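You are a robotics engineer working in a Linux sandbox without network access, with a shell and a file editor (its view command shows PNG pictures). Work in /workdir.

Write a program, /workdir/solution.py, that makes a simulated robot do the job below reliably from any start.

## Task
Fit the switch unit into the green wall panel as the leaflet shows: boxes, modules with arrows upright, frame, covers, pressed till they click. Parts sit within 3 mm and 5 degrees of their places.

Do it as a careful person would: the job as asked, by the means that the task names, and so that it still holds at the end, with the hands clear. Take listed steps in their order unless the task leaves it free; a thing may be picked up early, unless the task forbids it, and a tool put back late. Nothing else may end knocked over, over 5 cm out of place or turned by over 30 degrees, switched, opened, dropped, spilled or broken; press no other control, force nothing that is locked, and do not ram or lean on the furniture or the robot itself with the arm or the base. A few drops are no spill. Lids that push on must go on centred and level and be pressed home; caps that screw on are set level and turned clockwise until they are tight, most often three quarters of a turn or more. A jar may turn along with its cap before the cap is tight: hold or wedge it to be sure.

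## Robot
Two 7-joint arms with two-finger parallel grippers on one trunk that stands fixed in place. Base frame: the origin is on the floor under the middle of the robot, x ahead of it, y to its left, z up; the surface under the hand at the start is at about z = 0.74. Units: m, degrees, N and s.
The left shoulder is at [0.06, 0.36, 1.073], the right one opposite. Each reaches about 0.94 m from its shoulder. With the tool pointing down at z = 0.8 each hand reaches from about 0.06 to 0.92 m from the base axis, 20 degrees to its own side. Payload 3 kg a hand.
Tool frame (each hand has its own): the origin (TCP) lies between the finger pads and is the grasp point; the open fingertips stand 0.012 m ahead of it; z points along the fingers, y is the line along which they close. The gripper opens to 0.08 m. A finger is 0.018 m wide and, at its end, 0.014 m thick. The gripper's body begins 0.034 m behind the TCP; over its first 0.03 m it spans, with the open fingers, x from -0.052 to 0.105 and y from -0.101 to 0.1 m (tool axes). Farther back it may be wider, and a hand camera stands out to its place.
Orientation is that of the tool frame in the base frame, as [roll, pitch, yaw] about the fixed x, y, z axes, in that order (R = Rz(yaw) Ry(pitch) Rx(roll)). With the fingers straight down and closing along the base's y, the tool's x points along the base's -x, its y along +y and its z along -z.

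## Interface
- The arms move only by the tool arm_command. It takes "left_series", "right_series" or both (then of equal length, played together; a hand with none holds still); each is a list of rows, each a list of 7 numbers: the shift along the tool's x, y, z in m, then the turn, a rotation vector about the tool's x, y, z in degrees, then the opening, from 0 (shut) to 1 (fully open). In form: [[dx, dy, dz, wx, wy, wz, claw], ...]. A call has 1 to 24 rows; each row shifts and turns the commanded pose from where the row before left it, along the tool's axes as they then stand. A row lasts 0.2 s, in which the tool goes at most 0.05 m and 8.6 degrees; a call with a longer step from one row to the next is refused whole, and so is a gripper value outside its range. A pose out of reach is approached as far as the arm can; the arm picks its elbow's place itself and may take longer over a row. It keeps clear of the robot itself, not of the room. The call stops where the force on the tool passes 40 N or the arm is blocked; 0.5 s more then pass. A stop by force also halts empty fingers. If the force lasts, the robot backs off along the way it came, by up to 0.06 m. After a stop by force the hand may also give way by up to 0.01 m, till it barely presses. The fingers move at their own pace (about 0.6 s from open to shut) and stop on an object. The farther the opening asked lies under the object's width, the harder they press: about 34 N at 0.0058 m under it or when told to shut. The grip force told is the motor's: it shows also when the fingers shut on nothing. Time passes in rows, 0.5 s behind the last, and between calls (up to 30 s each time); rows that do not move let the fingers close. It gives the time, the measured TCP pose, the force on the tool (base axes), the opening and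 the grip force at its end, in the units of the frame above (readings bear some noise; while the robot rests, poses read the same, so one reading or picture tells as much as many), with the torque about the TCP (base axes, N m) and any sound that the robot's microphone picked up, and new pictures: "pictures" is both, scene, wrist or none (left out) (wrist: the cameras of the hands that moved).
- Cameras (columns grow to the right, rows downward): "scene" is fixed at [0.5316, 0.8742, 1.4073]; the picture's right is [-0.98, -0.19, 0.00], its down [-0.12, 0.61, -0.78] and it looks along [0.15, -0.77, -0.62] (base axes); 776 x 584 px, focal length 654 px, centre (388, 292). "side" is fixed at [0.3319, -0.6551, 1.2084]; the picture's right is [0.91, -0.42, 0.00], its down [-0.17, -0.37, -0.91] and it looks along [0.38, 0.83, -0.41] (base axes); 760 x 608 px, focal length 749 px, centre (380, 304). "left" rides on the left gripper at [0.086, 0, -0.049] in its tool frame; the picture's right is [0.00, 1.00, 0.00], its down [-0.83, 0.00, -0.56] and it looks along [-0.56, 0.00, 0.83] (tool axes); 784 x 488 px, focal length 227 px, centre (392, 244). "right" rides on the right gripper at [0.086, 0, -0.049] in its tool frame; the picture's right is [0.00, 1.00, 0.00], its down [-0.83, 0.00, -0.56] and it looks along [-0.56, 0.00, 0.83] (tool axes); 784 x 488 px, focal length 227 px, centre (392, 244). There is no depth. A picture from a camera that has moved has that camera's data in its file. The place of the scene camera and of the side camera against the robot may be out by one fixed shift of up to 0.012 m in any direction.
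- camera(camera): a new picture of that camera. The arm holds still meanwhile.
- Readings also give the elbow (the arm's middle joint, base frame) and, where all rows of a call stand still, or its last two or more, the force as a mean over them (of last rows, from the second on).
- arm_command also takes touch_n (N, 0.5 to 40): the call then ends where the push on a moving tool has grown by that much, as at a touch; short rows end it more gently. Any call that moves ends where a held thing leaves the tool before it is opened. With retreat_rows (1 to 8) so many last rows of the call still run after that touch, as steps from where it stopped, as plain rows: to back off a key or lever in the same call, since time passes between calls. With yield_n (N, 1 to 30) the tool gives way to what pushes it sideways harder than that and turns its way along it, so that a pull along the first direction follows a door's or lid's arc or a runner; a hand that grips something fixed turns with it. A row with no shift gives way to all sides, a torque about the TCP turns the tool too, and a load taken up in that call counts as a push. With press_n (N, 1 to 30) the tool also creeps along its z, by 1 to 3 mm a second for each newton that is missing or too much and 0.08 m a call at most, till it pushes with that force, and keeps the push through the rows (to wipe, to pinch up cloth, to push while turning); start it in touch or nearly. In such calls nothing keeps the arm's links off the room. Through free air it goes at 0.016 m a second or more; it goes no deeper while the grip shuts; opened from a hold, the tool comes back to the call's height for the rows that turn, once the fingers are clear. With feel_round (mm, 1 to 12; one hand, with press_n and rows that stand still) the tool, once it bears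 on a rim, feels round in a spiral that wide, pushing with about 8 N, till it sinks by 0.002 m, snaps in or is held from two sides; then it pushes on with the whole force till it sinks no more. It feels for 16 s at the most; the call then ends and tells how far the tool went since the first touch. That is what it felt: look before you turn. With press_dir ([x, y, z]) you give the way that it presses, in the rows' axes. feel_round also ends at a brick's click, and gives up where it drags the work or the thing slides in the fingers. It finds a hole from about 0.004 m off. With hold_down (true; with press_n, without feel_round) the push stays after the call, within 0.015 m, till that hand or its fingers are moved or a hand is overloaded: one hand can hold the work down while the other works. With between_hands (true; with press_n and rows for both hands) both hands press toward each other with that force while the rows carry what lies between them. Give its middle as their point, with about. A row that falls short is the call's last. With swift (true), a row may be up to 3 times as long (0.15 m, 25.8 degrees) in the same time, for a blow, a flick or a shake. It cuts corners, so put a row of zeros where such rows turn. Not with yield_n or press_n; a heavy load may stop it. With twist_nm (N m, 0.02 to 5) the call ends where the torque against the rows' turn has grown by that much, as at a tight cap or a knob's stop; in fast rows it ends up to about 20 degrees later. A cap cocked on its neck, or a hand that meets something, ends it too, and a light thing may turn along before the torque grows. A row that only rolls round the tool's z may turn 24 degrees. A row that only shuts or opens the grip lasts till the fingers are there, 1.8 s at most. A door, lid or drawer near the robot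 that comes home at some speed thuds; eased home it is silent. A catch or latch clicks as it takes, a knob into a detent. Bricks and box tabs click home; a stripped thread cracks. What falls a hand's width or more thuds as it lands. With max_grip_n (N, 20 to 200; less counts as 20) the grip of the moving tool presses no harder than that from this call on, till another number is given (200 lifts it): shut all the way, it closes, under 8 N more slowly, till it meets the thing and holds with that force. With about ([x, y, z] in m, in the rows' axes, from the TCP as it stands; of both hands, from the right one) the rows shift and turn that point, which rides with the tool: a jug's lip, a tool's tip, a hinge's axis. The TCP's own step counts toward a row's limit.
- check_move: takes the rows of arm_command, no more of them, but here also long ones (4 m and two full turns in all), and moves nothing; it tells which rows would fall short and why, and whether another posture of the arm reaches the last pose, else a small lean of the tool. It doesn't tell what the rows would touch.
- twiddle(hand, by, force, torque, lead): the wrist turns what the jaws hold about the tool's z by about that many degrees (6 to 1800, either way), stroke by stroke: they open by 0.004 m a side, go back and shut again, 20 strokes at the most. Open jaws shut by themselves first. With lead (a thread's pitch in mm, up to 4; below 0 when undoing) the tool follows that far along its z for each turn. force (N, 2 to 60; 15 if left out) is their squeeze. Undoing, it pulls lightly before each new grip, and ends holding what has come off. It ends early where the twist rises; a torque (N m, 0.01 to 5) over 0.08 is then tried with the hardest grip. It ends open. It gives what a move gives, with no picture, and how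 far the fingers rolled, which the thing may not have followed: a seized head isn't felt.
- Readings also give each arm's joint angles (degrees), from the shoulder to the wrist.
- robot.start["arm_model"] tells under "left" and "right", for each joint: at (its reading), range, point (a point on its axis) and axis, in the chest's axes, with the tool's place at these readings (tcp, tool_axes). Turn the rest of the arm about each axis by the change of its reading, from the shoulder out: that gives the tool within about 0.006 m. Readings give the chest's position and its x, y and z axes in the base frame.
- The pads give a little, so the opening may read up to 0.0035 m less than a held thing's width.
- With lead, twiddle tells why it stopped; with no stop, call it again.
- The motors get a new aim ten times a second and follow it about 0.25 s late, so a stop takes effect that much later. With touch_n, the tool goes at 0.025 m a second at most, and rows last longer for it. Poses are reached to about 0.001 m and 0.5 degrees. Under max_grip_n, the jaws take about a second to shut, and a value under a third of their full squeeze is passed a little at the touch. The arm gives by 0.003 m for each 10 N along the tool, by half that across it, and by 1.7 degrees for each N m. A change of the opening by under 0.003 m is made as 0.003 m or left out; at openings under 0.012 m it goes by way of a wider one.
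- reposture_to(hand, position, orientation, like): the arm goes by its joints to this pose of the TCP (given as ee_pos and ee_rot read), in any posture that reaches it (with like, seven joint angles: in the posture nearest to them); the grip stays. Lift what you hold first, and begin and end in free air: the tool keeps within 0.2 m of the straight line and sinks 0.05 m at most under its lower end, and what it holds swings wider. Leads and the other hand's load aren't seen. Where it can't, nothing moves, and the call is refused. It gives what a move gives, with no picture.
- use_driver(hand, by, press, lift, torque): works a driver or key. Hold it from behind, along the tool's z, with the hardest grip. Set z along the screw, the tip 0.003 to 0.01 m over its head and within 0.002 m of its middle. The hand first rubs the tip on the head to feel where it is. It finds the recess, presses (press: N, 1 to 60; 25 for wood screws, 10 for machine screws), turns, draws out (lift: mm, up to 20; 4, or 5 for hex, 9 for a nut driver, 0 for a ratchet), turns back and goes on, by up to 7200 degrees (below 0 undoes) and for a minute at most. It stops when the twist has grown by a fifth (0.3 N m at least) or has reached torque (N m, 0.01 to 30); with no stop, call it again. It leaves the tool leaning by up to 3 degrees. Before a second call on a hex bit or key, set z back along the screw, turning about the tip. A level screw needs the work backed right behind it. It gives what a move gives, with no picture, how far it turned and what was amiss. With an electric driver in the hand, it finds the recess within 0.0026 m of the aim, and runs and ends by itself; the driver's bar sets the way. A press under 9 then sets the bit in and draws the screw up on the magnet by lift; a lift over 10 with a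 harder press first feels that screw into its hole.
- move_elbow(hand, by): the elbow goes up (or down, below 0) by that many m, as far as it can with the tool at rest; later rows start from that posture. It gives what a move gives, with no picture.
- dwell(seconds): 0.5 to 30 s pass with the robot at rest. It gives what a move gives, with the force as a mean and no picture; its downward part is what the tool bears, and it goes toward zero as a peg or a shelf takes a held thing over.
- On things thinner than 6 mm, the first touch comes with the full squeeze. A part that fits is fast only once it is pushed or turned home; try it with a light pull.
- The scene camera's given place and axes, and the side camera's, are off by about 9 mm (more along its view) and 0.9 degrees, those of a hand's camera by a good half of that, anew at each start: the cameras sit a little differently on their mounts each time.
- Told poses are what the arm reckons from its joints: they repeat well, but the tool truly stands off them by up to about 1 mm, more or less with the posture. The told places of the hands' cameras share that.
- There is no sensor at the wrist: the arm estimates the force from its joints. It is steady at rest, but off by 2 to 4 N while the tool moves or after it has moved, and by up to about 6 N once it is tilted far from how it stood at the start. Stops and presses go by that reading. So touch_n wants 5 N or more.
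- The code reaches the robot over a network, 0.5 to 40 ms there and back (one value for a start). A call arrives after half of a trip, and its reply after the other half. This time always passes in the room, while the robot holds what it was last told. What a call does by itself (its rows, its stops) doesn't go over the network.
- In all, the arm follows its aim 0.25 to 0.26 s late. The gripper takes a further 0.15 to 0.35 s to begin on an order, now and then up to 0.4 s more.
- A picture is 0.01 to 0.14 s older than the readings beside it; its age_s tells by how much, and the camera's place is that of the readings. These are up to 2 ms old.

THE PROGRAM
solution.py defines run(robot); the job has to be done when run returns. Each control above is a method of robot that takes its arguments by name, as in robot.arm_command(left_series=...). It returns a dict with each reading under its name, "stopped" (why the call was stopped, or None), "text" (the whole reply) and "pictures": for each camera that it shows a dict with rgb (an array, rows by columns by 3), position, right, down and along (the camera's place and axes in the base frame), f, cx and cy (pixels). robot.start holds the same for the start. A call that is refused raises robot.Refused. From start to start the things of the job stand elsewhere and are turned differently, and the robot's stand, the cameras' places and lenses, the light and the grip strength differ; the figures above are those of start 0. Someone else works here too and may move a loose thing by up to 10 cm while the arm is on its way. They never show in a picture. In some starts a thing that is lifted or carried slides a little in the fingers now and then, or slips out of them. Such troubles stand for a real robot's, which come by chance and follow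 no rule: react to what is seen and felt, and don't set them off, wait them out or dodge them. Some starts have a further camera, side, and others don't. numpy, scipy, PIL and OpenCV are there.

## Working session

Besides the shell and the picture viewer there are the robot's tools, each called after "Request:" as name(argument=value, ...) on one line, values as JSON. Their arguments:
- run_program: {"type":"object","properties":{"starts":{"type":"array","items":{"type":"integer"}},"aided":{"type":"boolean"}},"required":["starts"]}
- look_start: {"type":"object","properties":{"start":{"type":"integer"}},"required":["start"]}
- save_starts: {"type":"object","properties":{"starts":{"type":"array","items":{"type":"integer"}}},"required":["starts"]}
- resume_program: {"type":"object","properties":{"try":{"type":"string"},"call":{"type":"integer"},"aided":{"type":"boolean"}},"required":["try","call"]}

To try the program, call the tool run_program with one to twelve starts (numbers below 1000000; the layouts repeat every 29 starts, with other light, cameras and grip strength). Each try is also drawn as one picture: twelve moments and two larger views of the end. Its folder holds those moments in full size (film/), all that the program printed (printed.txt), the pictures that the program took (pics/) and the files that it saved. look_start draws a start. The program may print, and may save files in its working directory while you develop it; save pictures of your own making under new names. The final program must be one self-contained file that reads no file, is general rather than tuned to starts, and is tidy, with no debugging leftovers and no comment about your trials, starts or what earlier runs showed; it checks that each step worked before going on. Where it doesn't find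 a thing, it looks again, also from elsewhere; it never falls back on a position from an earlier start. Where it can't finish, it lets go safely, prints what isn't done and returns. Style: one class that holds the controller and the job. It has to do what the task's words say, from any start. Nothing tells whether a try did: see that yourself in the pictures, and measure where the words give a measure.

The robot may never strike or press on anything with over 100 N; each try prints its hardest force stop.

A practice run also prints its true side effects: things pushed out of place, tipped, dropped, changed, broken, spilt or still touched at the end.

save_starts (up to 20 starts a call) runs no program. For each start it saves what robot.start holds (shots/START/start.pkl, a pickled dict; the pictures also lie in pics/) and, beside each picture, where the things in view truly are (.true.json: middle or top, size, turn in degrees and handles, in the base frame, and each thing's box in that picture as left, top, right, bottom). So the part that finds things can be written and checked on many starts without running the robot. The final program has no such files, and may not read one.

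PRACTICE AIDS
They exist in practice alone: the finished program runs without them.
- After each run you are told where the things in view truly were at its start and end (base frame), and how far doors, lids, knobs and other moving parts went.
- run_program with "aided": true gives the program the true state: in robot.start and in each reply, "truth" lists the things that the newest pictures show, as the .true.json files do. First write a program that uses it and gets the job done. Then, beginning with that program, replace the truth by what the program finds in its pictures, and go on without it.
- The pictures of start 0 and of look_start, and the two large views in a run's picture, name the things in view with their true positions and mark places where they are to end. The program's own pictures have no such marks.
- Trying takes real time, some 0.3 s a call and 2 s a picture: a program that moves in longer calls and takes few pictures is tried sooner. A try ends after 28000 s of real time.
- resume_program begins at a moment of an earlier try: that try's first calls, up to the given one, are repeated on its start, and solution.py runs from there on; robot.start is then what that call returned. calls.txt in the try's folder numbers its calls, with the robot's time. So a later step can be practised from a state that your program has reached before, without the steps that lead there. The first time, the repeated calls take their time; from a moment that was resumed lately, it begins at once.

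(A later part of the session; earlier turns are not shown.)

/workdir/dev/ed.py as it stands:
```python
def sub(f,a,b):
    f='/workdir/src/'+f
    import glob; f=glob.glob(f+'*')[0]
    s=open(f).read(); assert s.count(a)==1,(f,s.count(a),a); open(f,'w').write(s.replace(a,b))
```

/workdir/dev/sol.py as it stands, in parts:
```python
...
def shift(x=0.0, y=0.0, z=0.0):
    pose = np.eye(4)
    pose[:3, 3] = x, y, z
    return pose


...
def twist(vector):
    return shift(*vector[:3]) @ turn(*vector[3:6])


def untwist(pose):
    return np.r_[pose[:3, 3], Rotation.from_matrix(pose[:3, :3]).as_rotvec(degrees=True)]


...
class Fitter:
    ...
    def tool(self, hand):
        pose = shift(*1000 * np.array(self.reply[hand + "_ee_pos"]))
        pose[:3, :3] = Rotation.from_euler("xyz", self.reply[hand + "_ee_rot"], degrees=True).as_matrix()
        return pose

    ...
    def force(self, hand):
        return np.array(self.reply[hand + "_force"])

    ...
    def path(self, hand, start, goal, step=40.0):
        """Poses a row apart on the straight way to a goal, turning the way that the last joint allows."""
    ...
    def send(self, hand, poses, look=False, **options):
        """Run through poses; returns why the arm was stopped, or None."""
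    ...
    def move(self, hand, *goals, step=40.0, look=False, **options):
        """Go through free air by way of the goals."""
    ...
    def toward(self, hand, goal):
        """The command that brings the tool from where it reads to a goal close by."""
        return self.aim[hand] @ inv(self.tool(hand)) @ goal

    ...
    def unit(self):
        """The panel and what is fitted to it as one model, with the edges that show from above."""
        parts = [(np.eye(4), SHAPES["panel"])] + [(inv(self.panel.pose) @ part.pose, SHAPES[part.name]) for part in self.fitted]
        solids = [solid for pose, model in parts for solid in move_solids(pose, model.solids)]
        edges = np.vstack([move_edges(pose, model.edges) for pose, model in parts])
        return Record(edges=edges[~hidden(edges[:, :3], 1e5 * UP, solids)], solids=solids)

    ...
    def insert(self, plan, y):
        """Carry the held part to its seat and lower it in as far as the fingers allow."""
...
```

```bash
cd /workdir; cat src/3_vision.py src/4_survey.py
```

```text
    # ------------------------------------------------------------ pictures

    def keep_view(self, hand, picture):
        """Store a hand's picture with the pose it was taken from and its colours relative to the wood."""
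        rgb = np.asarray(picture["rgb"], np.float32)
        logs = np.log(cv2.GaussianBlur(rgb, (0, 0), 0.7) + 4)
        tone = np.dstack([logs[..., 0] - logs[..., 1], logs[..., 2] - logs[..., 1], logs[..., 1]])
        some = tone[::4, ::4].reshape(-1, 3)
        warm = some[(abs(some[:, 0] - 0.22) < 0.16) & (abs(some[:, 1] + 0.42) < 0.2) & (some[:, 2] > 4)]
        if len(warm) > 2000 or hand not in self.wood:
            self.wood[hand] = np.median(warm, axis=0) if len(warm) else np.array([0.21, -0.38, 4.9])
        self.view = Record(hand=hand, tool=self.tool(hand), opening=self.opening(hand), held=self.held,
                           image=np.log(rgb + 40), tone=(tone - self.wood[hand]).astype(np.float32), maps=None,
                           f=picture["f"], centre=np.array([picture["cx"], picture["cy"]]) - 0.5)
        return self.view

    def eye(self, view):
        return view.tool @ self.mount[view.hand]

    def project(self, view, points):
        """Pixels of points in the base frame, and whether each lies in the picture."""
        local = apply(inv(self.eye(view)), points)
        pixels = local[..., :2] / np.maximum(local[..., 2:], 1.0) * view.f + view.centre
        inside = (local[..., 2] > 15) & ((pixels > 4) & (pixels < np.array(view.image.shape[1::-1]) - 5)).all(-1)
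        return pixels, inside

    @staticmethod
    def sample(image, pixels, method=cv2.INTER_LINEAR):
        flat = pixels.reshape(-1, 2).clip(-9, 9999).astype(np.float32)
        block = np.resize(flat, (len(flat) // 1000 + 1, 1000, 2))
        values = cv2.remap(image, block, None, method, borderMode=cv2.BORDER_REPLICATE)
        return values.reshape(-1, image.shape[2])[:len(flat)].reshape(*pixels.shape[:-1], image.shape[2])

    def tones(self, view, points):
        """Redness, blueness and brightness (logarithms, against the wood) at points in the base frame."""
        return np.moveaxis(self.sample(view.tone, self.project(view, points)[0]), -1, 0)

    @staticmethod
    def in_hand(view):
        """The solids of the hand that a picture shows, in the base frame."""
        solids = [cuboid((-40, -110, -110), (34, 110, -33))]
        for side in (1, -1):
            for inner, outer, back, front in ((-1, 15, -14, 13.5), (1, 29, -40, -6)):
                ys = sorted(side * (view.opening / 2 + offset) for offset in (inner, outer))
                solids.append(cuboid((-11, ys[0], back), (11.5, ys[1], front)))
        return move_solids(view.tool, solids)

    def seen(self, view, points, solids=()):
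        return self.project(view, points)[1] & ~hidden(points, self.eye(view)[:3, 3], [*solids, *self.in_hand(view)])

    def visible_edges(self, view, model, pose, others):
        solids = [*move_solids(pose, model.solids), *others]
        return model.edges[self.seen(view, apply(pose, model.edges[:, :3]), solids)]

    def normals(self, view, edges, poses):
        """Pixels of edge samples, the picture's direction across each edge, and whether they are in view."""
        pixels, inside = self.project(view, apply(poses, edges[:, :3]))
        along = self.project(view, apply(poses, edges[:, :3] + 0.1 * edges[:, 3:]))[0] - pixels
        along /= norm(along, axis=-1, keepdims=True) + 1e-9
        return pixels, along[..., ::-1] * (1, -1), inside

    def trace(self, view, edges, pose, reach):
        """For each edge sample: its normal, the signed way in pixels to the picture's edge, and that edge's weight."""
        pixels, normal, inside = self.normals(view, edges, pose)
        steps = np.arange(-reach - 1, reach + 1.1, 0.5)
        line = pixels[:, None] + steps[:, None] * normal[:, None]
        beside = normal[:, None, ::-1] * (0.8, -0.8)
        profile = self.sample(view.image, np.array([line - beside, line, line + beside]), cv2.INTER_CUBIC).mean(0)
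        change = np.exp(profile[:, 3:]) - np.exp(profile[:, :-3])
        change /= np.exp(profile).mean((1, 2))[:, None, None]
        grey = change.mean(-1, keepdims=True)
        slope, steps = norm(grey + 2 * (change - grey), axis=-1), steps[:-3] + 0.75
        before, here, after = slope[:, :-2], slope[:, 1:-1], slope[:, 2:]
        merit = ((here >= before) & (here > after)) * np.sqrt(here) * np.exp(-(steps[1:-1] / reach) ** 2)
        rows, best = np.arange(len(edges)), merit.argmax(1)
        a, b, c = before[rows, best], here[rows, best], after[rows, best]
        way = steps[1:-1][best] + 0.25 * np.clip((a - c) / np.minimum(a - 2 * b + c, -1e-6), -2, 2)
        return normal, way, (merit[rows, best] > 0) * inside * np.clip((b - 0.04) / 0.12, 0, 1)

    def rates(self, view, pose, points, normal):
        """How many pixels each sample moves across its edge per unit twist of the pose that carries it."""
        to_eye = inv(self.eye(view)) @ pose
        local = apply(to_eye, points)
        push = np.c_[normal, -(normal * local[:, :2]).sum(1) / local[:, 2]] * view.f / local[:, 2:]
        own = push @ to_eye[:3, :3]
        return np.c_[own, np.radians(np.cross(points, own))], -np.c_[push, np.radians(np.cross(local, push))]

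    def fit(self, views, model, pose, spread=FREE, reaches=(5, 4, 3, 2, 2, 1.5), others=(), calibrate=False):
        """Draw a model's edges onto those of the pictures; optionally adjust the camera's mount as well."""
        hand, first = views[0].hand, pose
        stiffness = 1 / np.r_[spread, [20, 20, 20, 3, 3, 3] if calibrate else [1e-6] * 6] ** 2
        for number, reach in enumerate(reaches):
            if number % 3 == 0:
                shown = [self.visible_edges(view, model, pose, others) for view in views]
            rows, ways, weights = [np.zeros((0, 12))], [np.zeros(0)], [np.zeros(0)]
            for view, edges in zip(views, shown):
                if len(edges):
                    normal, way, weight = self.trace(view, edges, pose, reach)
                    rows.append(np.hstack(self.rates(view, pose, edges[:, :3], normal)))
                    ways.append(way)
                    weights.append(weight)
            rows, ways, weights = np.vstack(rows), np.concatenate(ways), np.concatenate(weights)
            offset, step = np.r_[untwist(inv(first) @ pose), untwist(inv(CAMERA) @ self.mount[hand])], np.zeros(12)
            offset[6:] *= calibrate
            for scale in (1.0, 0.4, 0.25):
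                trusted = rows.T * weights / (1 + ((ways - rows @ step) / (scale * reach)) ** 2)
                step = np.linalg.solve(trusted @ rows + np.diag(stiffness), trusted @ ways - stiffness * offset)
            pose = pose @ twist(step[:6])
            if calibrate:
                self.mount[hand] = self.mount[hand] @ twist(step[6:])
        return pose

    def match(self, view, model, pose, others=()):
        """The share of a model's visible edges that the picture shows where they should be."""
        edges = self.visible_edges(view, model, pose, others)
        if len(edges) < 0.2 * len(model.edges):
            return 0.0
        _, way, weight = self.trace(view, edges, pose, 2)
        depth = apply(inv(self.eye(view)) @ pose, edges[:, :3])[:, 2]
        return float(np.mean(weight * np.exp(-(way / np.maximum(0.9, 0.45 * view.f / depth)) ** 2)))

    def lock_on(self, view, model, guess, spread, others=()):
        """The best of the fits that start near to and far from a guess, as its match and its pose."""
        poses = [self.fit([view], model, guess, spread, reaches, others) for reaches in REACHES]
        return best_of((self.match(view, model, pose, others), pose) for pose in poses)

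    def maps(self, view):
        """A picture's edge directions (as doubled angles), and the patches that have each family's colours."""
        if view.maps is None:
            grey = view.image.mean(-1, keepdims=True)
            image = cv2.GaussianBlur(grey + 2 * (view.image - grey), (0, 0), 0.8)
            dx, dy = cv2.Sobel(image, -1, 1, 0, scale=1 / 8), cv2.Sobel(image, -1, 0, 1, scale=1 / 8)
            xx, xy, yy = (dx * dx).sum(-1), (dx * dy).sum(-1), (dy * dy).sum(-1)
            view.maps = {"edges": cv2.GaussianBlur(np.dstack([xx - yy, 2 * xy]) / (xx + yy + 0.004)[..., None], (0, 0), 1.3)}
            red, blue, light = np.moveaxis(view.tone, -1, 0)
            green = (red < -0.2) & (blue < 0.2) & (blue > -0.1) & (light > -0.5)
            azure, scarlet = blue - red > 0.85, (red > 0.3) & (blue > -0.15)
            plain = (red < -0.03) & (blue > 0.09) & (blue - red > 0.17) & ~green & ~azure
            masks = {"panel": green, "box": red > 0.3, "module": plain | azure | scarlet, "frame": plain, "cover": plain,
                     "leaflet": (red < 0) & (blue > 0.08)}
            for family, mask in masks.items():
                view.maps[family] = cv2.GaussianBlur(mask.astype(np.float32), (0, 0), 0.8)[..., None]
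        return view.maps

    def fill(self, view, model, poses, others=()):
        """For poses close together: the share of a part's colour on its face, and just outside its outline."""
        middle = poses[len(poses) // 2]
        points, eye = apply(middle, model.field), self.eye(view)[:3, 3]
        shown = self.seen(view, points, others)
        outside = ~hidden(1.6 * points - 0.6 * eye, eye, move_solids(middle, model.solids))[shown]
        within = gaps(model.field[shown] - (0, 0, 0.5), model.solids) < 0
        values = self.sample(self.maps(view)[model.family], self.project(view, apply(poses, model.field[shown]))[0])[..., 0]
        return values @ within / max(within.sum(), 1), values @ outside / max(outside.sum(), 1)

    def search(self, view, model, guesses, offsets, others=()):
        """The likeliest of some guessed poses, each tried at many offsets."""
        best = (-np.inf, guesses[0])
        for guess in guesses:
            edges = self.visible_edges(view, model, guess, others)
            if len(edges):
                poses = np.repeat(guess[None], len(offsets), axis=0)
                poses[:, :3, 3] += offsets @ guess[:3, :3].T
                pixels, normal, inside = self.normals(view, edges[::len(edges) // 60 + 1], poses)
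                doubled = np.stack([normal[..., 0] ** 2 - normal[..., 1] ** 2, 2 * normal[..., 0] * normal[..., 1]], -1)
                contrast = ((self.sample(self.maps(view)["edges"], pixels) * doubled).sum(-1) * inside).mean(-1)
                within, outside = self.fill(view, model, poses, others)
                merit = contrast + within - 0.5 * outside
                best = best_of([best, (merit.max(), poses[merit.argmax()])])
        return best[1]

    def score(self, view, model, pose, others=()):
        within, outside = self.fill(view, model, pose[None], others)
        return self.match(view, model, pose, others) * min(within[0] / 0.8, 1) ** 2 * (1 - 0.6 * outside[0])

    # ------------------------------------------------------------ finding things

    def plan_view(self, view, family, z):
        """A family's colour mask laid flat on the level z around the camera, with the point of each cell."""
        x, y, height = self.eye(view)[:3, 3]
        radius = 1.7 * (height - z)
        span = np.arange(-radius, radius, CELL)
        points = np.dstack([*np.meshgrid(x + span, y + span, indexing="ij"), np.full((len(span),) * 2, z)])
        shown = self.seen(view, points.reshape(-1, 3)).reshape(points.shape[:2])
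        shown &= norm(points[..., :2] - (x, y), axis=-1) < radius
        return points, self.sample(self.maps(view)[family], self.project(view, points)[0])[..., 0] * shown

    def blobs(self, view, family):
        """Points on the sight lines to patches that have the colour and size of a family of parts."""
        points, mask = self.plan_view(view, family, self.table + 35)
        inner, outer = (cv2.GaussianBlur(mask, (0, 0), SHAPES[family].half[0] / CELL * share) for share in (0.6, 1.4))
        response = inner - outer
        peaks = (response == cv2.dilate(response, np.ones((9, 9)))) & (response > 0.1)
        return points[peaks][np.argsort(-response[peaks])]

    def fit_blob(self, view, family, point):
        """The best pose of a part of the family near a sight line, and its score: first lying flat, then tilted."""
        models = [SHAPES[name] for name in SHAPES if name.endswith(" cover")] if family == "cover" else [SHAPES[family]]
        spins = {"box": [0], "frame": range(0, 180, 10)}.get(family, range(0, 90, 10))
        offsets = grid(range(-16, 17, 4), range(-80, 81, 5) if family == "frame" else range(-16, 17, 4), [0])
        floors, eye = [self.table + 12 + 8 * (family == "frame"), self.table], self.eye(view)[:3, 3]
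        if clearance(point[None], self.solids_of(self.panel)) < 70:
            floors.append(self.panel.pose[2, 3] + 6)
        tilts = [] if family == "frame" else [(19 * np.cos(t), 19 * np.sin(t)) for t in np.radians(range(0, 360, 60))]
        best = (0.0, None)
        for tilt, floor in [*product([(0, 0)], floors), *product(tilts, [self.table + 8])]:
            if best[0] > 0.76 or any(tilt) and best[0] < 0.25:
                break
            middle = eye + (point - eye) * (floor - 0.8 * models[0].low - eye[2]) / (point[2] - eye[2])
            guesses = [shift(*middle[:2], floor - models[0].low) @ turn(*tilt) @ turn(z=spin) for spin in spins]
            rough = self.search(view, SHAPES[family], guesses, offsets)
            for model in models:
                guesses = [rough @ turn(z=spin) for spin in (-5, -2.5, 0, 2.5, 5)]
                pose = self.search(view, model, guesses, grid(range(-6, 7, 2), range(-6, 7, 2), [0]))
                pose = self.fit([view], model, pose, (10, 10, 5, 12, 12, 20) if any(tilt) else (10, 10, 2, 1, 1, 20), (4, 3, 2))
                pose = self.fit([view], model, pose, (10, 10, 10, 12, 12, 20), (3, 2, 1.5))
                best = best_of([best, (self.score(view, model, pose), pose)])
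        return best

    def identify(self, view, family, pose):
        """Tell from its face which part of its family this is; returns it with an upright pose, or None."""
        def face(spin, xs, ys, z):
            return self.tones(view, apply(pose @ turn(z=spin), grid(xs, ys, [z])))

        def arrow(spin):
            lettering, blank = (face(spin, xs, np.r_[-15:-6, 7:16], 12)[2].mean() for xs in (range(-15, -10), range(11, 17)))
            return lettering + face(spin, [13, 14], [-1, 0, 1], 12)[2].mean() - 2 * blank

        def mark(spin):
            return np.sort(face(spin, range(-21, -12), range(-6, 7), 3)[0])[-25:].mean()

        def holes(spin):
            def darkest(spin):
                return np.sort(face(spin, range(-3, 4), range(7, 13), 0.5)[2])[:6].mean()
            return (darkest(spin + 90) + darkest(spin + 270) - darkest(spin) - darkest(spin + 180)) / 2

        quarters, choices = range(0, 360, 90), [(family, 0, 0.0)]
        if family == "module":
            spin = max(quarters, key=arrow)
            red, blue, _ = np.median(face(spin, range(6, 16, 2), [-14, -11, 11, 14], 12), axis=1)
            name = "socket" if red > 0.2 else "dimmer" if blue - red > 0.6 else "switch"
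            choices = [(name + " module", spin, 0.0)] * bool(arrow(spin) > 0.15)
        elif family == "cover":
            spin, across = max(quarters, key=mark), max((0, 90), key=holes)
            choices = [("knob cover", 0, 0.0), ("socket cover", across, np.clip(holes(across) - 0.15, -0.1, 0.15))]
            if mark(spin) - np.median([mark(other) for other in quarters]) > 0.2:
                choices = [("rocker cover", spin, 0.0)]
        parts = []
        for name, spin, bonus in choices:
            fitted = self.fit([view], SHAPES[name], pose @ turn(z=spin), (5, 5, 5, 8, 8, 8), (3, 2, 2, 1.5))
            parts.append((Record(name=name, pose=fitted, score=self.score(view, SHAPES[name], fitted)), bonus))
        return max(parts, key=lambda item: item[0].score + item[1])[0] if parts else None

    def detect(self, view, families):
        """The loose parts of these families that a picture shows."""
        found, eye = [], self.eye(view)[:3, 3]
        behind = self.solids_of(self.leaflet) if self.leaflet else []
        for family in families:
            points = self.blobs(view, family)
            points = points[~hidden(points, eye, behind) & (abs(apply(inv(self.panel.pose), points)[:, :2]) < (340, 520)).all(1)]
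            for point in points[:7]:
                score, pose = self.fit_blob(view, family, point)
                part = self.identify(view, family, pose) if score > 0.3 else None
                if part and part.score > 0.4 and -12 < part.pose[2, 3] + SHAPES[family].low - self.table < 130:
                    if not any(norm(part.pose[:3, 3] - fixed.pose[:3, 3]) < 9 and family in fixed.name for fixed in self.fitted):
                        found.append(part)
        return found

    def solids_of(self, part):
        return move_solids(part.pose, SHAPES[part.name].solids)

    def fixed_solids(self):
        """The panel with what is fitted to it, and the leaflet."""
        return [solid for part in [self.panel, self.leaflet, *self.fitted] if part for solid in self.solids_of(part)]

    def spot_panel(self, view, doubt=24):
        """The panel's pose from its green face, with its lettering toward -x; None if it is not in view.

        doubt: how far its height may seem to be off.
        """
        model, top = SHAPES["panel"], self.table + STAND
        points, green = self.plan_view(view, "panel", top)
        mask = cv2.morphologyEx((green > 0.5).astype(np.uint8), cv2.MORPH_OPEN, np.ones((2, 2)))
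        count, labels = cv2.connectedComponents(cv2.morphologyEx(mask, cv2.MORPH_CLOSE, np.ones((5, 5))))
        best, others = (0.45, None), [solid for part in self.fitted for solid in self.solids_of(part)]
        for label in range(1, count):
            if np.sum(labels == label) < 600:
                continue
            middle, size, yaw = cv2.minAreaRect(points[labels == label][:, :2].astype(np.float32))
            yaw = wrap(2 * (yaw + 90 * (size[0] > size[1]))) / 2
            sight = self.eye(view)[:3, 3] - (*middle, top)
            guesses = [shift(*(*middle, top) + sight * z / sight[2]) @ turn(z=yaw + spin)
                       for z, spin in product(range(-doubt, doubt + 1, 6), (-3, 0, 3))]
            pose = self.search(view, model, guesses, grid(range(-6, 7, 3), range(-48, 49, 4), [0]), others)
            pose = self.fit([view], model, pose, (10, 10, 0.3 + 0.4 * doubt, 2, 2, 5), others=others)
            best = best_of([best, (self.match(view, model, pose, others), pose)])
        if best[1] is None:
            return None
        strips = [apply(best[1], grid([x - 3, x, x + 3], range(-95, 96, 2), [0])) for x in (-48, 48)]
        ink = [np.mean(self.tones(view, strip)[2] < np.median(self.tones(view, strip)[2]) - 0.2) for strip in strips]
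        return best[1] @ turn(z=180 * (ink[1] > ink[0] + 0.2))

    def gaze(self, hand, target, yaw, lean, distance):
        """Take a picture of a point from a stance, nearer to the shoulder if need be; None if there is no such pose."""
        pose = stance(yaw, lean)
        pose[:3, 3] = target - apply(pose @ CAMERA, np.array([[0, 0, distance]]))[0]
        inward = (self.shoulder(hand) - pose[:3, 3]) * (1, 1, 0)
        for way in range(0, 130, 15):
            nearer = shift(*way * inward / norm(inward)) @ pose
            if self.slack(hand, nearer) > 5 and self.free(hand, [nearer], 15):
                self.use(hand)
                self.travel(hand, nearer, look=True)
                return self.view
        return None

    def find_panel(self, hand):
        """Find the panel from where the hand is, else from above the table."""
        pose = self.spot_panel(self.look(hand))
        for x, y in product((620, 480, 740), (0, 250, -250)):
            if pose is None and self.gaze(hand, np.array([x, y, self.table]), 0, 10, 380):
                pose = self.spot_panel(self.view)
        if pose is None:
            raise Trouble("the panel was not found")
        self.panel = Record(name="panel", pose=pose)

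    def calibrate(self, hand):
        """Find how a hand's camera sits on its mount from several views of the panel."""
        side, model = SIDE[hand], SHAPES["panel"]
        stances = [(0, -12, 330), (0, 22, 250), (40 * side, 12, 185), (-55 * side, 15, 185), (-120 * side, 10, 185)]
        for _ in range(3):
            self.find_panel(hand)
            middle, self.mount[hand] = self.panel.pose[:3, 3], CAMERA
            views = [view for how in stances if (view := self.gaze(hand, middle, *how))]
            seen = [(view, pose) for view in views if (pose := self.spot_panel(view)) is not None]
            if len(seen) < 4:
                continue
            self.mount[hand], pose = self.hand_eye(hand, seen)
            pose = self.fit(views, model, pose, (30, 30, 30, 0.02, 0.02, 30), (6, 5, 4, 3, 2, 2, 1.5, 1.5), calibrate=True)
            if sorted(self.match(view, model, pose) for view in views)[-4] > 0.7:
                self.panel.pose, self.table = level(pose), pose[2, 3] - STAND
                return views
        raise Trouble(f"the {hand} camera could not be calibrated")

    def hand_eye(self, hand, seen):
        """A first mount and panel pose: the shift of the camera that makes all sightings of the panel agree."""
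        rows = np.vstack([np.c_[-self.eye(view)[:3, :3], np.eye(3)] for view, _ in seen])
        solved = np.linalg.lstsq(np.r_[rows, 0.05 * np.eye(3, 6)], np.r_[np.ravel([pose[:3, 3] for _, pose in seen]), 0, 0, 0], rcond=None)[0]
        return self.mount[hand] @ shift(*solved[:3]), shift(*solved[3:]) @ turn(z=heading(seen[-1][1]))

    def find_leaflet(self, views):
        """Find the leaflet behind the panel, so that the hands can keep off it."""
        model, others, upright = SHAPES["leaflet"], self.solids_of(self.panel), (20, 20, 0.5, 0.1, 0.1, 10)
        middle = shift(*self.panel.pose[:2, 3], self.table)
        for near in range(240, 440, 40):
            guesses = [shift(near + x, y) @ middle @ turn(z=yaw) for x, y, yaw in product((0, 20), (-130, 0, 130), range(-20, 21, 5))]
            pose = self.search(views[0], model, guesses, grid([-7, 0, 7], range(-65, 66, 10), [0]), others)
            pose = self.fit(views[:1], model, pose, upright, (7, 5, 4), others)
            pose = self.fit(views, model, pose, upright, (7, 5, 4, 3, 2, 2), others)
            score = self.score(views[0], model, pose, others)
            if score > (self.leaflet.score if self.leaflet else 0.3):
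                self.leaflet = Record(name="leaflet", pose=pose, score=score)

    def shows(self, view, part):
        """Whether a picture should show a part well enough to judge it."""
        sight, model = self.eye(view)[:3, 3] - part.pose[:3, 3], SHAPES[part.name]
        rim = apply(part.pose, rectangle(*model.half, model.high, step=20)[:, :3])
        return norm(sight) < 400 and angle(sight, part.pose[:3, 2]) < 58 and self.seen(view, rim, self.fixed_solids()).mean() > 0.7

    def note(self, found):
        """Add findings to the list of loose parts: the best at each place, and no more of a kind than the kit has."""
        wanted = Counter(name for name, _ in STEPS) - Counter(part.name for part in [*self.fitted, self.held] if part)
        found, self.loose = sorted(found + self.loose, key=lambda part: -part.score), []
        for part in found:
            middle = part.pose[None, :3, 3]
            rivals = [other for other in self.loose if (abs(apply(inv(other.pose), middle)[0]) < np.r_[SHAPES[other.name].half, 20] + 8).all()]
            if wanted[part.name] and not rivals:
                wanted[part.name] -= 1
                self.loose.append(part)

    def review(self, views, families=()):
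        """Check the known parts against new pictures, and search those for these families and for parts that have gone."""
        def judge(part):
            showing, model = [view for view in views if self.shows(view, part)], SHAPES[part.name]
            pose = self.fit(showing, model, part.pose, (5, 5, 5, 5, 5, 5)) if showing else part.pose
            scores = [self.score(view, model, pose) for view in showing] or [0.8 * part.score]
            return pose, (max(scores) + np.mean(scores)) / 2

        families = set(families)
        for part in self.loose:
            if part.score and any(self.shows(view, part) for view in views) and judge(part)[1] < 0.35:
                part.score = 0.0
                families.add(SHAPES[part.name].family)
        found = [part for view in views for part in self.detect(view, sorted(families))]
        for part in found:
            part.pose, part.score = judge(part)
        self.note(found)

    def survey(self, hand, families, x=0.0, y=250.0):
        """Look at a stretch of the table beside the panel from both sides."""
        places = apply(self.panel.pose, np.array([[x + 15, y * SIDE[hand], -55], [x + 140, y * SIDE[hand], -55]]))
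        self.grip(hand, 80)
        views = [self.gaze(hand, places[0], 0, 15, 260), self.gaze(hand, places[1], 180, 24, 225)]
        self.review([view for view in views if view], families)

    def locate(self, name):
        """The loose parts of a name, looked for in ever more places till there is one."""
        family = SHAPES[name].family
        tours = [(hand, x, y) for x, y in ((0, 250), (0, 0), (-130, 150), (0, 380), (30, 170))
                 for hand in sorted(HANDS, key=self.parked.get)]
        for hand, x, y in [*tours, (None, 0, 0)]:
            known = [part for part in self.loose if part.name == name and part.score > 0.42]
            if known:
                return known
            if hand:
                self.survey(hand, [family], x, y)
        raise Trouble(f"no {name} was found")
```

```bash
cd /workdir; cat src/5_plan.py; cat dev/off.py; cat dev/tracer.py; cat dev/solution_wrapper.py; cat dev/ed.py dev/tr.sh
```

```text
    # ------------------------------------------------------------ planning

    def obstacles(self, but=None):
        loose = [solid for part in self.loose if part is not but for solid in self.solids_of(part)]
        return self.fixed_solids() + loose

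    def free(self, hand, poses, margin):
        """Whether the hand, with what it holds, keeps a margin from everything at these poses."""
        points = [BODY, fingers(self.opening(hand))]
        if self.held:
            model = SHAPES[self.held.name]
            xs, ys = (np.linspace(-half, half, int(half / 12) + 2) for half in model.half)
            points.append(apply(inv(self.held.grasp), grid(xs, ys, [model.low, 0])))
        points = apply(np.array(poses), np.vstack(points))
        return clearance(points, self.obstacles()) > margin and points[..., 2].min() > self.table + 20 + margin

    def travel(self, hand, goal, look=False):
        """Go to a pose: up as far as the way needs, across and down."""
        start = self.aim[hand]
        for height, back in sorted(product(range(0, 330, 20), (0, 40, 90)), key=lambda way: way[0] + 2 * way[1]):
            floor = min(start[2, 3], goal[2, 3]) + height
            ends = [shift(z=max(floor - pose[2, 3], 0)) @ pose for pose in (start, goal)]
            corners = [ends[0], *(shift(-back) @ end for end in ends if back), ends[1]]
            poses = [pose for a, b in zip(corners, corners[1:]) for pose in [a, *self.path(hand, a, b, 12)]]
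            if self.free(hand, poses, 9) and min(self.slack(hand, pose) for pose in poses[1:]) > -3:
                return self.move(hand, *corners, goal, look=look)
        raise Trouble(f"the {hand} hand has no free way")

    def park(self, hand):
        if not self.parked[hand]:
            self.travel(hand, shift(PARK[0], PARK[1] * SIDE[hand], PARK[2]) @ DOWN)
            self.parked[hand] = True

    def use(self, hand):
        """Make room for a hand to work."""
        self.park(OTHER[hand])
        self.hand, self.parked[hand] = hand, False

    def room(self, pose, opening, solids):
        """The gap around the fingers at a pose, or around the hand's body less its margin, whichever is smaller."""
        body = apply(pose, BODY)
        return min(clearance(apply(pose, fingers(opening)), solids), clearance(body, solids) - 5, body[:, 2].min() - self.table - 25)

    @staticmethod
    def grasps(model):
        """The ways to hold a part: a key, the lean, and the tool's pose in the part's frame."""
        spins = {"box": model.turns, "frame": (0, 180)}.get(model.family, (0, 90, 180, 270))
        for spin, y, lean in product(spins, (-PITCH / 2, PITCH / 2) if model.family == "frame" else (0,), range(-30, 36, 5)):
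            grasp = shift(y=y) @ stance(spin, lean)
            yield (spin, y), lean, shift(z=model.tip - (grasp @ lowest_edge(lean))[2, 3]) @ grasp

    @staticmethod
    def tip_height(grasp):
        return apply(grasp, grid([-9, 9], [0], [FINGERTIP]))[:, 2].min()

    def drop(self, model, grasp):
        """How far over its seat a part is when the fingers that hold it can go no lower."""
        return max(0.0, model.landing - model.seat - self.tip_height(grasp))

    def plans(self, part, seats):
        """The ways to pick a part up and bring it to one of the seats, easiest first.

        A tilted part may be taken a little askew, since the closing jaws turn it square.
        """
        model, options = SHAPES[part.name], []
        skews = (0, 7, -7) if angle(part.pose[:3, 2], UP) > 8 else (0,)
        for hand, (key, lean, grasp), skew in product(HANDS, self.grasps(model), skews):
            take = shift(z=0.2 * abs(skew)) @ grasp @ turn(x=skew)
            hover = shift(z=model.high - model.tip + 22) @ take
            pick = part.pose @ take
            slack = min(self.slack(hand, pose) for pose in (pick, part.pose @ hover, shift(z=70) @ pick))
            for number, seat in enumerate(seats if slack > 2 else []):
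                place = seat @ shift(z=self.drop(model, grasp) + 2) @ grasp
                spare = min(slack, self.slack(hand, place), self.slack(hand, shift(z=40) @ place))
                cost = abs(lean) + 4 * abs(skew) + 0.3 * angle(-pick[:3, 2], UP) + 0.6 * max(0, 25 - spare)
                cost += 0.02 * abs(self.roll(hand, pick) - self.roll(hand, place)) + 2 * self.parked[hand]
                if spare > 2:
                    options.append(Record(cost=cost + 14 * self.tried[part.name, hand, key], part=part, hand=hand, key=key,
                                          grasp=grasp, take=take, hover=hover, seat=number, place=place))
        solids, plans = self.obstacles(but=part), []
        for plan in sorted(options, key=lambda option: option.cost):
            if plans and plan.cost > plans[0].cost:
                break
            gap = self.approach(plan, solids)
            if gap > 0.5 and self.room(plan.place, model.gapes[1], solids) > 0.5:
                plan.cost += 2.5 * max(0, 9 - gap)
                plans = sorted(plans + [plan], key=lambda option: option.cost)
        return plans

    def approach(self, plan, solids):
        """Choose how wide the fingers come down on a part; returns the gap that this leaves to other things."""
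        poses = [plan.part.pose @ shift(z=z) @ plan.take for z in (0, 15, 30)]
        rooms = {gape: min(self.room(pose, gape, solids) for pose in poses) for gape in SHAPES[plan.part.name].gapes}
        plan.gape = max(rooms, key=lambda gape: min(rooms[gape], 4))
        return rooms[plan.gape]

    def seats(self, name, y):
        """The poses in which a part is home at a place along the panel."""
        return [self.panel.pose @ shift(0, y, SHAPES[name].seat) @ turn(z=spin) for spin in SHAPES[name].turns]

    def spots(self, name, but=None):
        """Poses on the free table in front of the panel where a part can be laid down."""
        model, solids = SHAPES[name], self.obstacles(but)
        for y, x in product((0, -110, 110, -220, 220), (-190, -240)):
            pose = shift(x, y, self.table - model.low - self.panel.pose[2, 3]) @ self.panel.pose
            if clearance(pose[None, :3, 3], solids) > max(model.half) + 45:
                yield from (pose @ turn(z=spin) for spin in range(0, 360, 45))
import sys,pickle,json,time; sys.path.insert(0,'/workdir/dev')
import build
import numpy as np, cv2
from sol import *
np.set_printoptions(precision=2,suppress=True,linewidth=170)
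NAMES={'grey triple frame':'frame','orange cavity box':'box','black switch module':'switch module','blue dimmer module':'dimmer module','red socket module':'socket module','green wall panel':'panel'}
def fitter(start):
    return Fitter(Record(start=start))
def view_of(F,e):
    F.reply=e['read']; return F.keep_view(e['hand'],e['pic'])
def truths(T):
    out=[]
    for t in T or []:
        n=NAMES.get(t['name'],t['name'])
        out.append(Record(name=n,c=1000*np.array(t['centre']),yaw=wrap(t.get('yaw',0)+90),tilt=t.get('tilt',0),z=1000*np.array(t.get('foot_top_z',[0,0]))))
    return out
def middle(p):
    m=SHAPES[p.name]; return apply(p.pose,np.array([[0,0,(m.low+m.high)/2]]))[0]
def draw(F,view,parts,scale=2,crop=None):
    im=(np.exp(view.image)-40).clip(0,255).astype(np.uint8)[...,::-1]
    im=cv2.resize(im,None,fx=scale,fy=scale,interpolation=cv2.INTER_CUBIC)
    for p in parts:
        e=F.visible_edges(view,SHAPES[p.name],p.pose,[s for q in parts if q is not p for s in F.solids_of(q)])
        if len(e):
            for u in F.project(view,apply(p.pose,e[:,:3]))[0]:
                cv2.circle(im,tuple(np.round(((u+.5)*scale-.5)*8).astype(int).tolist()),8,(255,0,255),-1,cv2.LINE_AA,3)
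    if crop: im=im[crop[1]*scale:crop[3]*scale,crop[0]*scale:crop[2]*scale]
    return im
def load(run):
    import glob
    return pickle.load(open(glob.glob(f'/workdir/runs/{run}*/log.pkl')[0] if not run[-1].isdigit() else f'/workdir/runs/{run}/log.pkl','rb'))
def restore(F,e):
    st=pickle.loads(e['state'])
    for k,v in st.items(): setattr(F,k,v)
    return view_of(F,e)
def draw_status(F,view,model,pose,others=(),scale=1.25):
    im=(np.exp(view.image)-40).clip(0,255).astype(np.uint8)[...,::-1]
    im=cv2.resize(im,None,fx=scale,fy=scale,interpolation=cv2.INTER_CUBIC)
    e=F.visible_edges(view,model,pose,others)
    _,way,w=F.trace(view,e,pose,2)
    for u,a,b in zip(F.project(view,apply(pose,e[:,:3]))[0],way,w):
        c=(0,0,255) if b<0.5 else (0,255,0) if abs(a)<0.7 else (255,0,0)
        cv2.circle(im,tuple(np.round(((u+.5)*scale-.5)*8).astype(int).tolist()),12,c,-1,cv2.LINE_AA,3)
    return im
def start_of(run): return pickle.load(open('/workdir/shots/0/start.pkl','rb'))
"""dev only: prints what the fitter does"""
import numpy as np, functools, time
from sol import *
from wrap import Spy
np.set_printoptions(precision=2,suppress=True,linewidth=200)
def short(a): return ' '.join('%.2f'%x for x in a)
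def instrument(F,spy,verbose=True):
    def hook(name,after):
        f=getattr(F,name)
        def g(*a,**k):
            old=spy.tag; spy.tag=name if name in('calibrate','survey','fetch','insert','release','press','lay_down') else old
            try: r=f(*a,**k)
            finally: spy.tag=old
            after(r,*a); return r
        setattr(F,name,g)
    P=lambda *a: print('[%d %.0fs]'%(spy.n,F.reply['time']),*a)
    hook('calibrate',lambda r,h:P('cal',h,short(untwist(inv(CAMERA)@F.mount[h])),'| panel',short(untwist(F.panel.pose)),len(r)))
    hook('find_leaflet',lambda r,v:P('leaflet',F.leaflet and (short(untwist(F.leaflet.pose)),round(F.leaflet.score,2))))
    hook('survey',lambda r,*a:P('survey',a,[f'{p.name} {p.score:.2f} {p.pose[0,3]:.0f},{p.pose[1,3]:.0f},{p.pose[2,3]:.0f} y{heading(p.pose):.0f} t{angle(p.pose[:3,2],UP):.0f}' for p in F.loose]))
    hook('choose',lambda r,n,y:P('PLAN',n,y,r.hand,r.key,'lean %.0f cost %.0f'%(angle(-r.grasp[:3,2],UP),r.cost),'gape',r.gape,'spot' if r.spot is not None else ''))
    hook('confirm',lambda r,p:P(' confirm',r,p.name,'%.2f'%p.score,short(p.pose[:3,3]),'yaw %.1f tilt %.1f'%(heading(p.pose),angle(p.pose[:3,2],UP))))
    hook('fetch',lambda r,*a:P(' fetched op',F.opening(F.hand)))
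    def held(r,v):
        F._m=F.match(v,SHAPES[F.held.name],F.held.pose)
    hook('track_held',held)
    def tp(r,v,o=()):
        if F.held:
            d=untwist(inv(F.panel.pose)@F.held.pose); P('   held m%.2f'%F._m,'in tool',short(untwist(inv(F.held.grasp))[:3]),'| on panel',short(d),'| panel m%.2f'%F.match(v,F.unit(),F.panel.pose,o),short(untwist(F.panel.pose)))
    hook('track_panel',tp)
    hook('feel',lambda r,h,g:P('   feel miss %.1f'%r,short(F.tool(h)[:3,3]-g[:3,3]),'F',F.force(h)))
    hook('push',lambda r,h,l:P('   push',F.clicked,'F',F.force(h),'z %.1f'%F.tool(h)[2,3]))
    hook('in_seat',lambda r,v,n,y:P('  seat',n,r and (short(r.offset),round(F.match(v,SHAPES[n],r.pose,F.fixed_solids()),2))))
    for n in ('insert','release','press','lay_down'): hook(n,lambda r,*a:None)
def run(robot):
    import io,contextlib,sys
    spy=Spy(robot); F=Fitter(spy); spy.fitter=F; instrument(F,spy)
    out=open('trace.txt','w',buffering=1)
    try:
        with contextlib.redirect_stdout(out): F.work()
    finally:
        spy.save()
        for l in open('trace.txt'):
            if not l.startswith(('[','  ')): print(l,end='')
import sys; sys.path.insert(0,'/workdir/dev')
from tracer import run
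def sub(f,a,b):
    f='/workdir/src/'+f
    import glob; f=glob.glob(f+'*')[0]
    s=open(f).read(); assert s.count(a)==1,(f,s.count(a),a); open(f,'w').write(s.replace(a,b))
#!/bin/bash
# tr.sh run from to
grep -v "changed by as much" /workdir/runs/$1/trace.txt | awk -v a=$2 -v b=$3 '{n=cur; if (match($0,/^\[[0-9]+/)) cur=substr($0,2,RLENGTH-1)+0; else if ($1=="call") cur=$2+0; if (cur>=a && cur<=b) print}' | sed 's/  */ /g; s/\.\([0-9]\)[0-9]/.\1/g; s/stopped in row [0-9]* ([a-z]* hand): //' | cut -c1-${4:-175}
```

```bash
cd /workdir; ls runs | tr '\n' ' '; echo; for r in runs/010_start2 runs/011_* runs/012_*; do echo "== $r: $(grep -c '^\[' $r/trace.txt) lines"; grep -h "Trying again\|Stopped\|Not confirmed" $r/trace.txt | cut -c1-170 | uniq -c; done; cat dev/wrap.py
```

```text
003_start0 004_start1 005_start1 006_start1 007_start1 008_start1 009_start10 009_start12 009_start18 009_start2 009_start26 009_start3 009_start5 009_start6 009_start7 009_start9 010_start2 011_start12 011_start2 011_start26 011_start7 012_start16 012_start18 012_start21 012_start27 012_start3 012_start6 013_start3 
== runs/010_start2: 175 lines
      1 Trying again: the right hand was stopped: stopped in row 1 (right hand): the held thing left the tool; the commanded pose is now the measured one.
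      1 Trying again: the panel is not where it was.
      1 Not confirmed: the rocker cover is in its seat, but it did not click or lie flat.
      1 Trying again: the panel is not where it was.
      1 Trying again: the knob cover is not in its seat.
      2 Trying again: the panel is not where it was.
      1 Not confirmed: the knob cover is in its seat, but it did not click or lie flat.
== runs/011_start12: 119 lines
== runs/011_start2: 137 lines
      1 Trying again: the rocker cover does not go into its seat.
== runs/011_start26: 117 lines
== runs/011_start7: 152 lines
      2 Trying again: the left hand fell short of its goal.
== runs/012_start16: 96 lines
      7 Trying again: there is no way to take the socket cover.
      1 Stopped: the socket cover could not be fitted. Not fitted: socket cover, rocker cover, knob cover.
== runs/012_start18: 161 lines
      1 Trying again: the right hand was stopped: stopped in row 1 (right hand): the held thing left the tool; the commanded pose is now the measured one.
      1 Trying again: the left hand was stopped: stopped in row 10 (left hand): the held thing left the tool; the commanded pose is now the measured one.
      1 Trying again: the knob cover is not in its seat.
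      2 Trying again: there is no way to take the knob cover.
== runs/012_start21: 129 lines
== runs/012_start27: 141 lines
      1 Trying again: the socket cover does not go into its seat.
      1 Trying again: the socket cover is not in its seat.
== runs/012_start3: 127 lines
== runs/012_start6: 97 lines
      1 Trying again: the left hand was stopped: stopped in row 22 (left hand): the held thing left the tool; the commanded pose is now the measured one.
      6 Trying again: the left hand fell short of its goal.
      1 Stopped: the switch module could not be fitted. Not fitted: switch module, socket module, frame, socket cover, rocker cover, knob cover.
"""dev only: logs every call of a program"""
import pickle, numpy as np, traceback, time
class Spy:
    def __init__(s,robot):
        s.robot=robot; s.start=robot.start; s.Refused=robot.Refused; s.log=[]; s.n=0; s.tag=''; s.fitter=None; s.last=robot.start; s.truth=robot.start.get('truth')
    def __getattr__(s,name):
        f=getattr(s.robot,name)
        def call(*a,**k):
            r=f(*a,**k); s.n+=1; s.last=r
            if r.get('pictures') and r.get('truth'): s.truth=r['truth']
            for h,p in (r.get('pictures') or {}).items():
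                F=s.fitter
                s.log.append(dict(tag=s.tag,call=s.n,hand=h,pic=p,truth=r.get('truth'),read={k:v for k,v in r.items() if k not in('pictures','truth')},
                    state=pickle.dumps(dict(mount=F.mount,panel=F.panel,leaflet=F.leaflet,held=strip(F.held),fitted=[strip(p) for p in F.fitted],loose=[strip(p) for p in F.loose]))))
            if r.get('stopped') or 'heard' in r['text']: print('      call',s.n,'t',r.get('time'),'|',(r.get('stopped') or '')[:110],[l for l in r['text'].split('\n') if 'heard' in l])
            return r
        return call
    def save(s): pickle.dump(s.log,open('log.pkl','wb'))
def strip(p):
    return None if p is None else type(p)(**{k:v for k,v in vars(p).items() if k!='views'})
```

```bash
cd /workdir; ls runs/013_start3; cat runs/013_start3/printed.txt | head -20; tail -30 runs/013_start3/trace.txt | cut -c1-200; grep -h "left the tool" -B3 runs/010_start2/trace.txt runs/012_start18/trace.txt runs/012_start6/trace.txt runs/009*/trace.txt | cut -c1-220
```

```text
calls.txt
exp.txt
film
film.png
pics
printed.txt
solution.py
[148 278s]  confirm True frame 1.09 749.99 0.46 768.04 yaw -0.4 tilt 0.1
[150 280s]    feel miss 0.1 -0.04 -0.07 0.10 F [-0.7  1.1  0.9]
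[152 282s]  fetched op 14.7
      call 153 t 283.0 | stopped in row 1 (right hand): the held thing left the tool; the commanded pose is now the measured one []
Trying again: the right hand was stopped: stopped in row 1 (right hand): the held thing left the tool; the commanded pose is now the measured one.
--
[160 324s]  confirm True frame 1.11 749.90 -0.08 769.85 yaw 0.5 tilt 0.2
[162 326s]    feel miss 0.3 -0.11 -0.20 -0.23 F [0.6 0.5 0.8]
[164 328s]  fetched op 14.7
      call 165 t 329.0 | stopped in row 1 (right hand): the held thing left the tool; the commanded pose is now the measured one []
Trying again: the right hand was stopped: stopped in row 1 (right hand): the held thing left the tool; the commanded pose is now the measured one.
--
[209 424s]  confirm True rocker cover 1.02 740.18 305.08 764.47 yaw -129.5 tilt 0.8
[211 426s]    feel miss 0.7 0.40 0.39 -0.37 F [-1.6  1.1 -1.7]
[213 429s]  fetched op 54.300000000000004
      call 214 t 431.8 | stopped in row 10 (left hand): the held thing left the tool; the commanded pose is now the measured one ['heard: thud']
Trying again: the left hand was stopped: stopped in row 10 (left hand): the held thing left the tool; the commanded pose is now the measured one.
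--
[104 247s]  confirm True switch module 0.98 527.35 -120.69 767.16 yaw 140.3 tilt 0.2
[106 249s]    feel miss 0.9 0.45 -0.56 0.54 F [0.3 0.6 0.4]
[108 252s]  fetched op 41.2
      call 109 t 257.1 | stopped in row 22 (left hand): the held thing left the tool; the commanded pose is now the measured one []
Trying again: the left hand was stopped: stopped in row 22 (left hand): the held thing left the tool; the commanded pose is now the measured one.tail: cannot open 'runs/013_start3/trace.txt' for reading: No such file or directory
grep: runs/009*/trace.txt: No such file or directory
```

```bash
cd /workdir && cp -r src src_bak1 && cat > /tmp/e1.py <<'EOF'
import sys; sys.path.insert(0,'/workdir/dev')
from ed import sub
sub('1','''    turns: the turns about z that leave it the same;  entry: how far over its seat it first meets the unit.''',
'''    turns: the turns about z that leave it the same;  entry: how far over its seat it first meets the unit;
    stops: the heights over its seat at which it is lined up on its way in.''')
sub('1','landing=0, turns=(0,), entry=27)','landing=0, turns=(0,), entry=27, stops=(31, 5))')
sub('1','seat=17.5, width=55.0, tip=-9.5, gapes=(70, 62), landing=12, turns=turns, entry=11)','seat=17.5, width=55.0, tip=-7.5, gapes=(70, 62), landing=11.6, turns=turns, entry=11, stops=(15, 9.5))')
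sub('1','landing=15, turns=(0, 180), entry=12)','landing=15, turns=(0, 180), entry=12, stops=(16,))')
sub('1','gapes=(80, 80), landing=1.5,','gapes=(80, 80), landing=4.5,')
sub('1','turns=tuple(range(0, 360, 30)), entry=46)','turns=tuple(range(0, 360, 30)), entry=46, stops=(50,))')
sub('2','''            self.clicked |= "snap" in heard or "click" in heard
''','''            self.clicks += heard.count("snap") + heard.count("click") - heard.count("pop")
''')
sub('2','self.tried, self.hand, self.clicked = Counter(), "left", False','self.tried, self.hand, self.clicks = Counter(), "left", 0')
sub('2','''    def feel(self, hand, goal):''','''    def settle(self, hand, goal):
        """Bring the tool exactly to a goal close by, going by its readings."""
        self.move(hand, self.toward(hand, goal), step=4)
        for _ in range(3):
            miss = untwist(inv(self.tool(hand)) @ goal)
            if norm(miss[:3]) > 0.4 or norm(miss[3:]) > 0.35:
                self.move(hand, self.aim[hand] @ twist(0.6 * miss))

    def feel(self, hand, goal):''')
sub('2','''            force = self.force(hand)[2]
            if self.clicked or force > limit or self.send(hand, [shift(z=-np.clip((limit - force) / 6, 1, 2.5)) @ self.aim[hand]]):
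                return
''','''            force = self.force(hand)
            if self.clicks > 0 or norm(force) > limit:
                return
            aside = 0.12 * force[:2] * (norm(force[:2]) > 5)
            if self.send(hand, [shift(*aside, -np.clip((limit - force[2]) / 6, 1, 2.5)) @ self.aim[hand]]):
                return
''')
sub('2','"""Press down by small steps till something clicks or the force reaches the limit."""','"""Press down by small steps, giving way sideways, till something clicks or the force reaches the limit."""')
EOF
python3 /tmp/e1.py; grep -h "heard" runs/01[012]*/trace.txt | sed 's/.*\[/[/' | sort | uniq -c; grep -n "clicked" src/*.py dev/tracer.py; cat runs/013_start3/exp.txt | head -30
```

```text
      1 ['heard: pop']
     89 ['heard: snap']
      1 ['heard: thud']
src/6_job.py:157:            if self.feel(hand, seat @ shift(z=drop + 0.7 if drop else -1.0) @ part.grasp) < 3.5 or self.clicked:
src/7_run.py:12:        self.clicked = False
src/7_run.py:26:            if (flat if name == "frame" else self.clicked and part.offset[2] < 2.5) or attempt == 3:
src/7_run.py:31:                self.clicked = False
src/7_run.py:33:        if attempt == 3 and not (self.clicked and flat):
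dev/tracer.py:31:    hook('push',lambda r,h,l:P('   push',F.clicked,'F',F.force(h),'z %.1f'%F.tool(h)[2,3]))
s (0, 0, 0) moved [-0.1  0.2 -0.1] err [ 0.    0.35 -0.05] [-0.05 -0.   -0.1 ]
s (0.5, 0, 0) moved [ 1.  -0.4  0. ] err [ 0.5  -0.05 -0.05] [-0.05 -0.   -0.1 ]
s (0.5, 0, 0) moved [0.1 0.  0. ] err [ 0.1  -0.05 -0.05] [-0.05 -0.   -0.1 ]
s (0.5, 0, 0) moved [ 0.7 -0.7  0. ] err [ 0.3  -0.75 -0.05] [-0.05 -0.   -0.1 ]
s (-0.5, 0, 0) moved [-1.   0.5 -0.1] err [-0.2  -0.25 -0.15] [0.05 0.   0.  ]
s (-0.5, 0, 0) moved [0.1 0.1 0.1] err [ 0.4  -0.15 -0.05] [-0.05 -0.   -0.1 ]
s (-0.5, 0, 0) moved [ 0.   0.  -0.1] err [ 0.9  -0.15 -0.15] [-0.05 -0.   -0.1 ]
s (0, 0.5, 0) moved [-0.6  0.4 -0.1] err [ 0.3  -0.25 -0.25] [ 0.05 -0.   -0.1 ]
s (0, 0.5, 0) moved [-0.1  0.1  0. ] err [ 0.2  -0.65 -0.25] [-0.05 -0.   -0.1 ]
s (0, -0.5, 0) moved [0. 0. 0.] err [ 0.2  -0.15 -0.25] [-0.05 -0.   -0.1 ]
s (0, -0.5, 0) moved [0. 0. 0.] err [ 0.2   0.35 -0.25] [-0.05 -0.   -0.1 ]
s (0, -0.5, 0) moved [ 0.1 -1.4  0.1] err [ 0.3  -0.55 -0.15] [-0.05  0.    0.  ]
s (1, 1, 0) moved [0.7 1.2 0. ] err [ 0.   -0.35 -0.15] [ 0.05 -0.   -0.1 ]
s (-1, -1, 0) moved [-0.5 -1.1 -0.3] err [ 0.5  -0.45 -0.45] [-0.05  0.    0.  ]
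s (0, 0, 0) moved [0. 0. 0.] err [ 0.5  -0.45 -0.45] [-0.05  0.    0.  ]
t (0, 0, -7) moved [ 0.3  0.  -5.8] err [ 0.8  -0.45  0.75] [-0.05 -0.   -0.1 ]
t (0, 0, -7) moved [-0.1  0.3 -7.3] err [ 0.7  -0.15  0.45] [-0.05 -0.   -0.1 ]
t (0, 0, 14) moved [-0.1  0.  13.7] err [ 0.6  -0.15  0.15] [-0.05 -0.   -0.1 ]
t (0, 0, -7) moved [ 0.3 -0.1 -6.4] err [ 0.9  -0.25  0.75] [-0.05 -0.   -0.1 ]
t (0.6, -0.6, 0) moved [-0.7 -1.   0. ] err [-0.4  -0.65  0.75] [-0.05  0.    0.  ]
t (0, 0, -7) moved [ 0.   0.3 -7.5] err [-0.4  -0.35  0.25] [-0.05 -0.   -0.1 ]
t (0, 0, 14) moved [ 0.8 -0.3 14.6] err [ 0.4  -0.65  0.85] [-0.05 -0.   -0.1 ]
x (0, 0, -7) moved [ 0.2  0.1 -7.2] err [ 0.6  -0.55  0.65] [-0.05 -0.   -0.1 ]
x (0.6, -0.6, 0) moved [0. 0. 0.] err [-0.    0.05  0.65] [ 0.05 -0.   -0.1 ]
x (0, 0, -7) moved [ 0.3 -0.2 -6.7] err [ 0.3  -0.15  0.95] [-0.05 -0.   -0.1 ]
x (0, 0, 14) moved [ 0.2  0.1 13.6] err [ 0.5  -0.05  0.55] [-0.05 -0.   -0.1 ]
z (0, 0, -2) moved [-0.1  0.  -1.5] err [ 0.4  -0.05  1.05] [-0.05 -0.   -0.1 ]
z (-0.5, 0.5, -2) moved [-0.7  0.6 -2. ] err [0.2  0.05 1.05] [ 0.05 -0.   -0.1 ]
z (-0.5, 0.5, -2) moved [ 0.  -0.2 -1.9] err [ 0.7  -0.65  1.15] [-0.05 -0.   -0.1 ]
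z (0.5, -0.5, -2) moved [ 0.   0.3 -2. ] err [0.2  0.15 1.15] [-0.05 -0.   -0.1 ]
```

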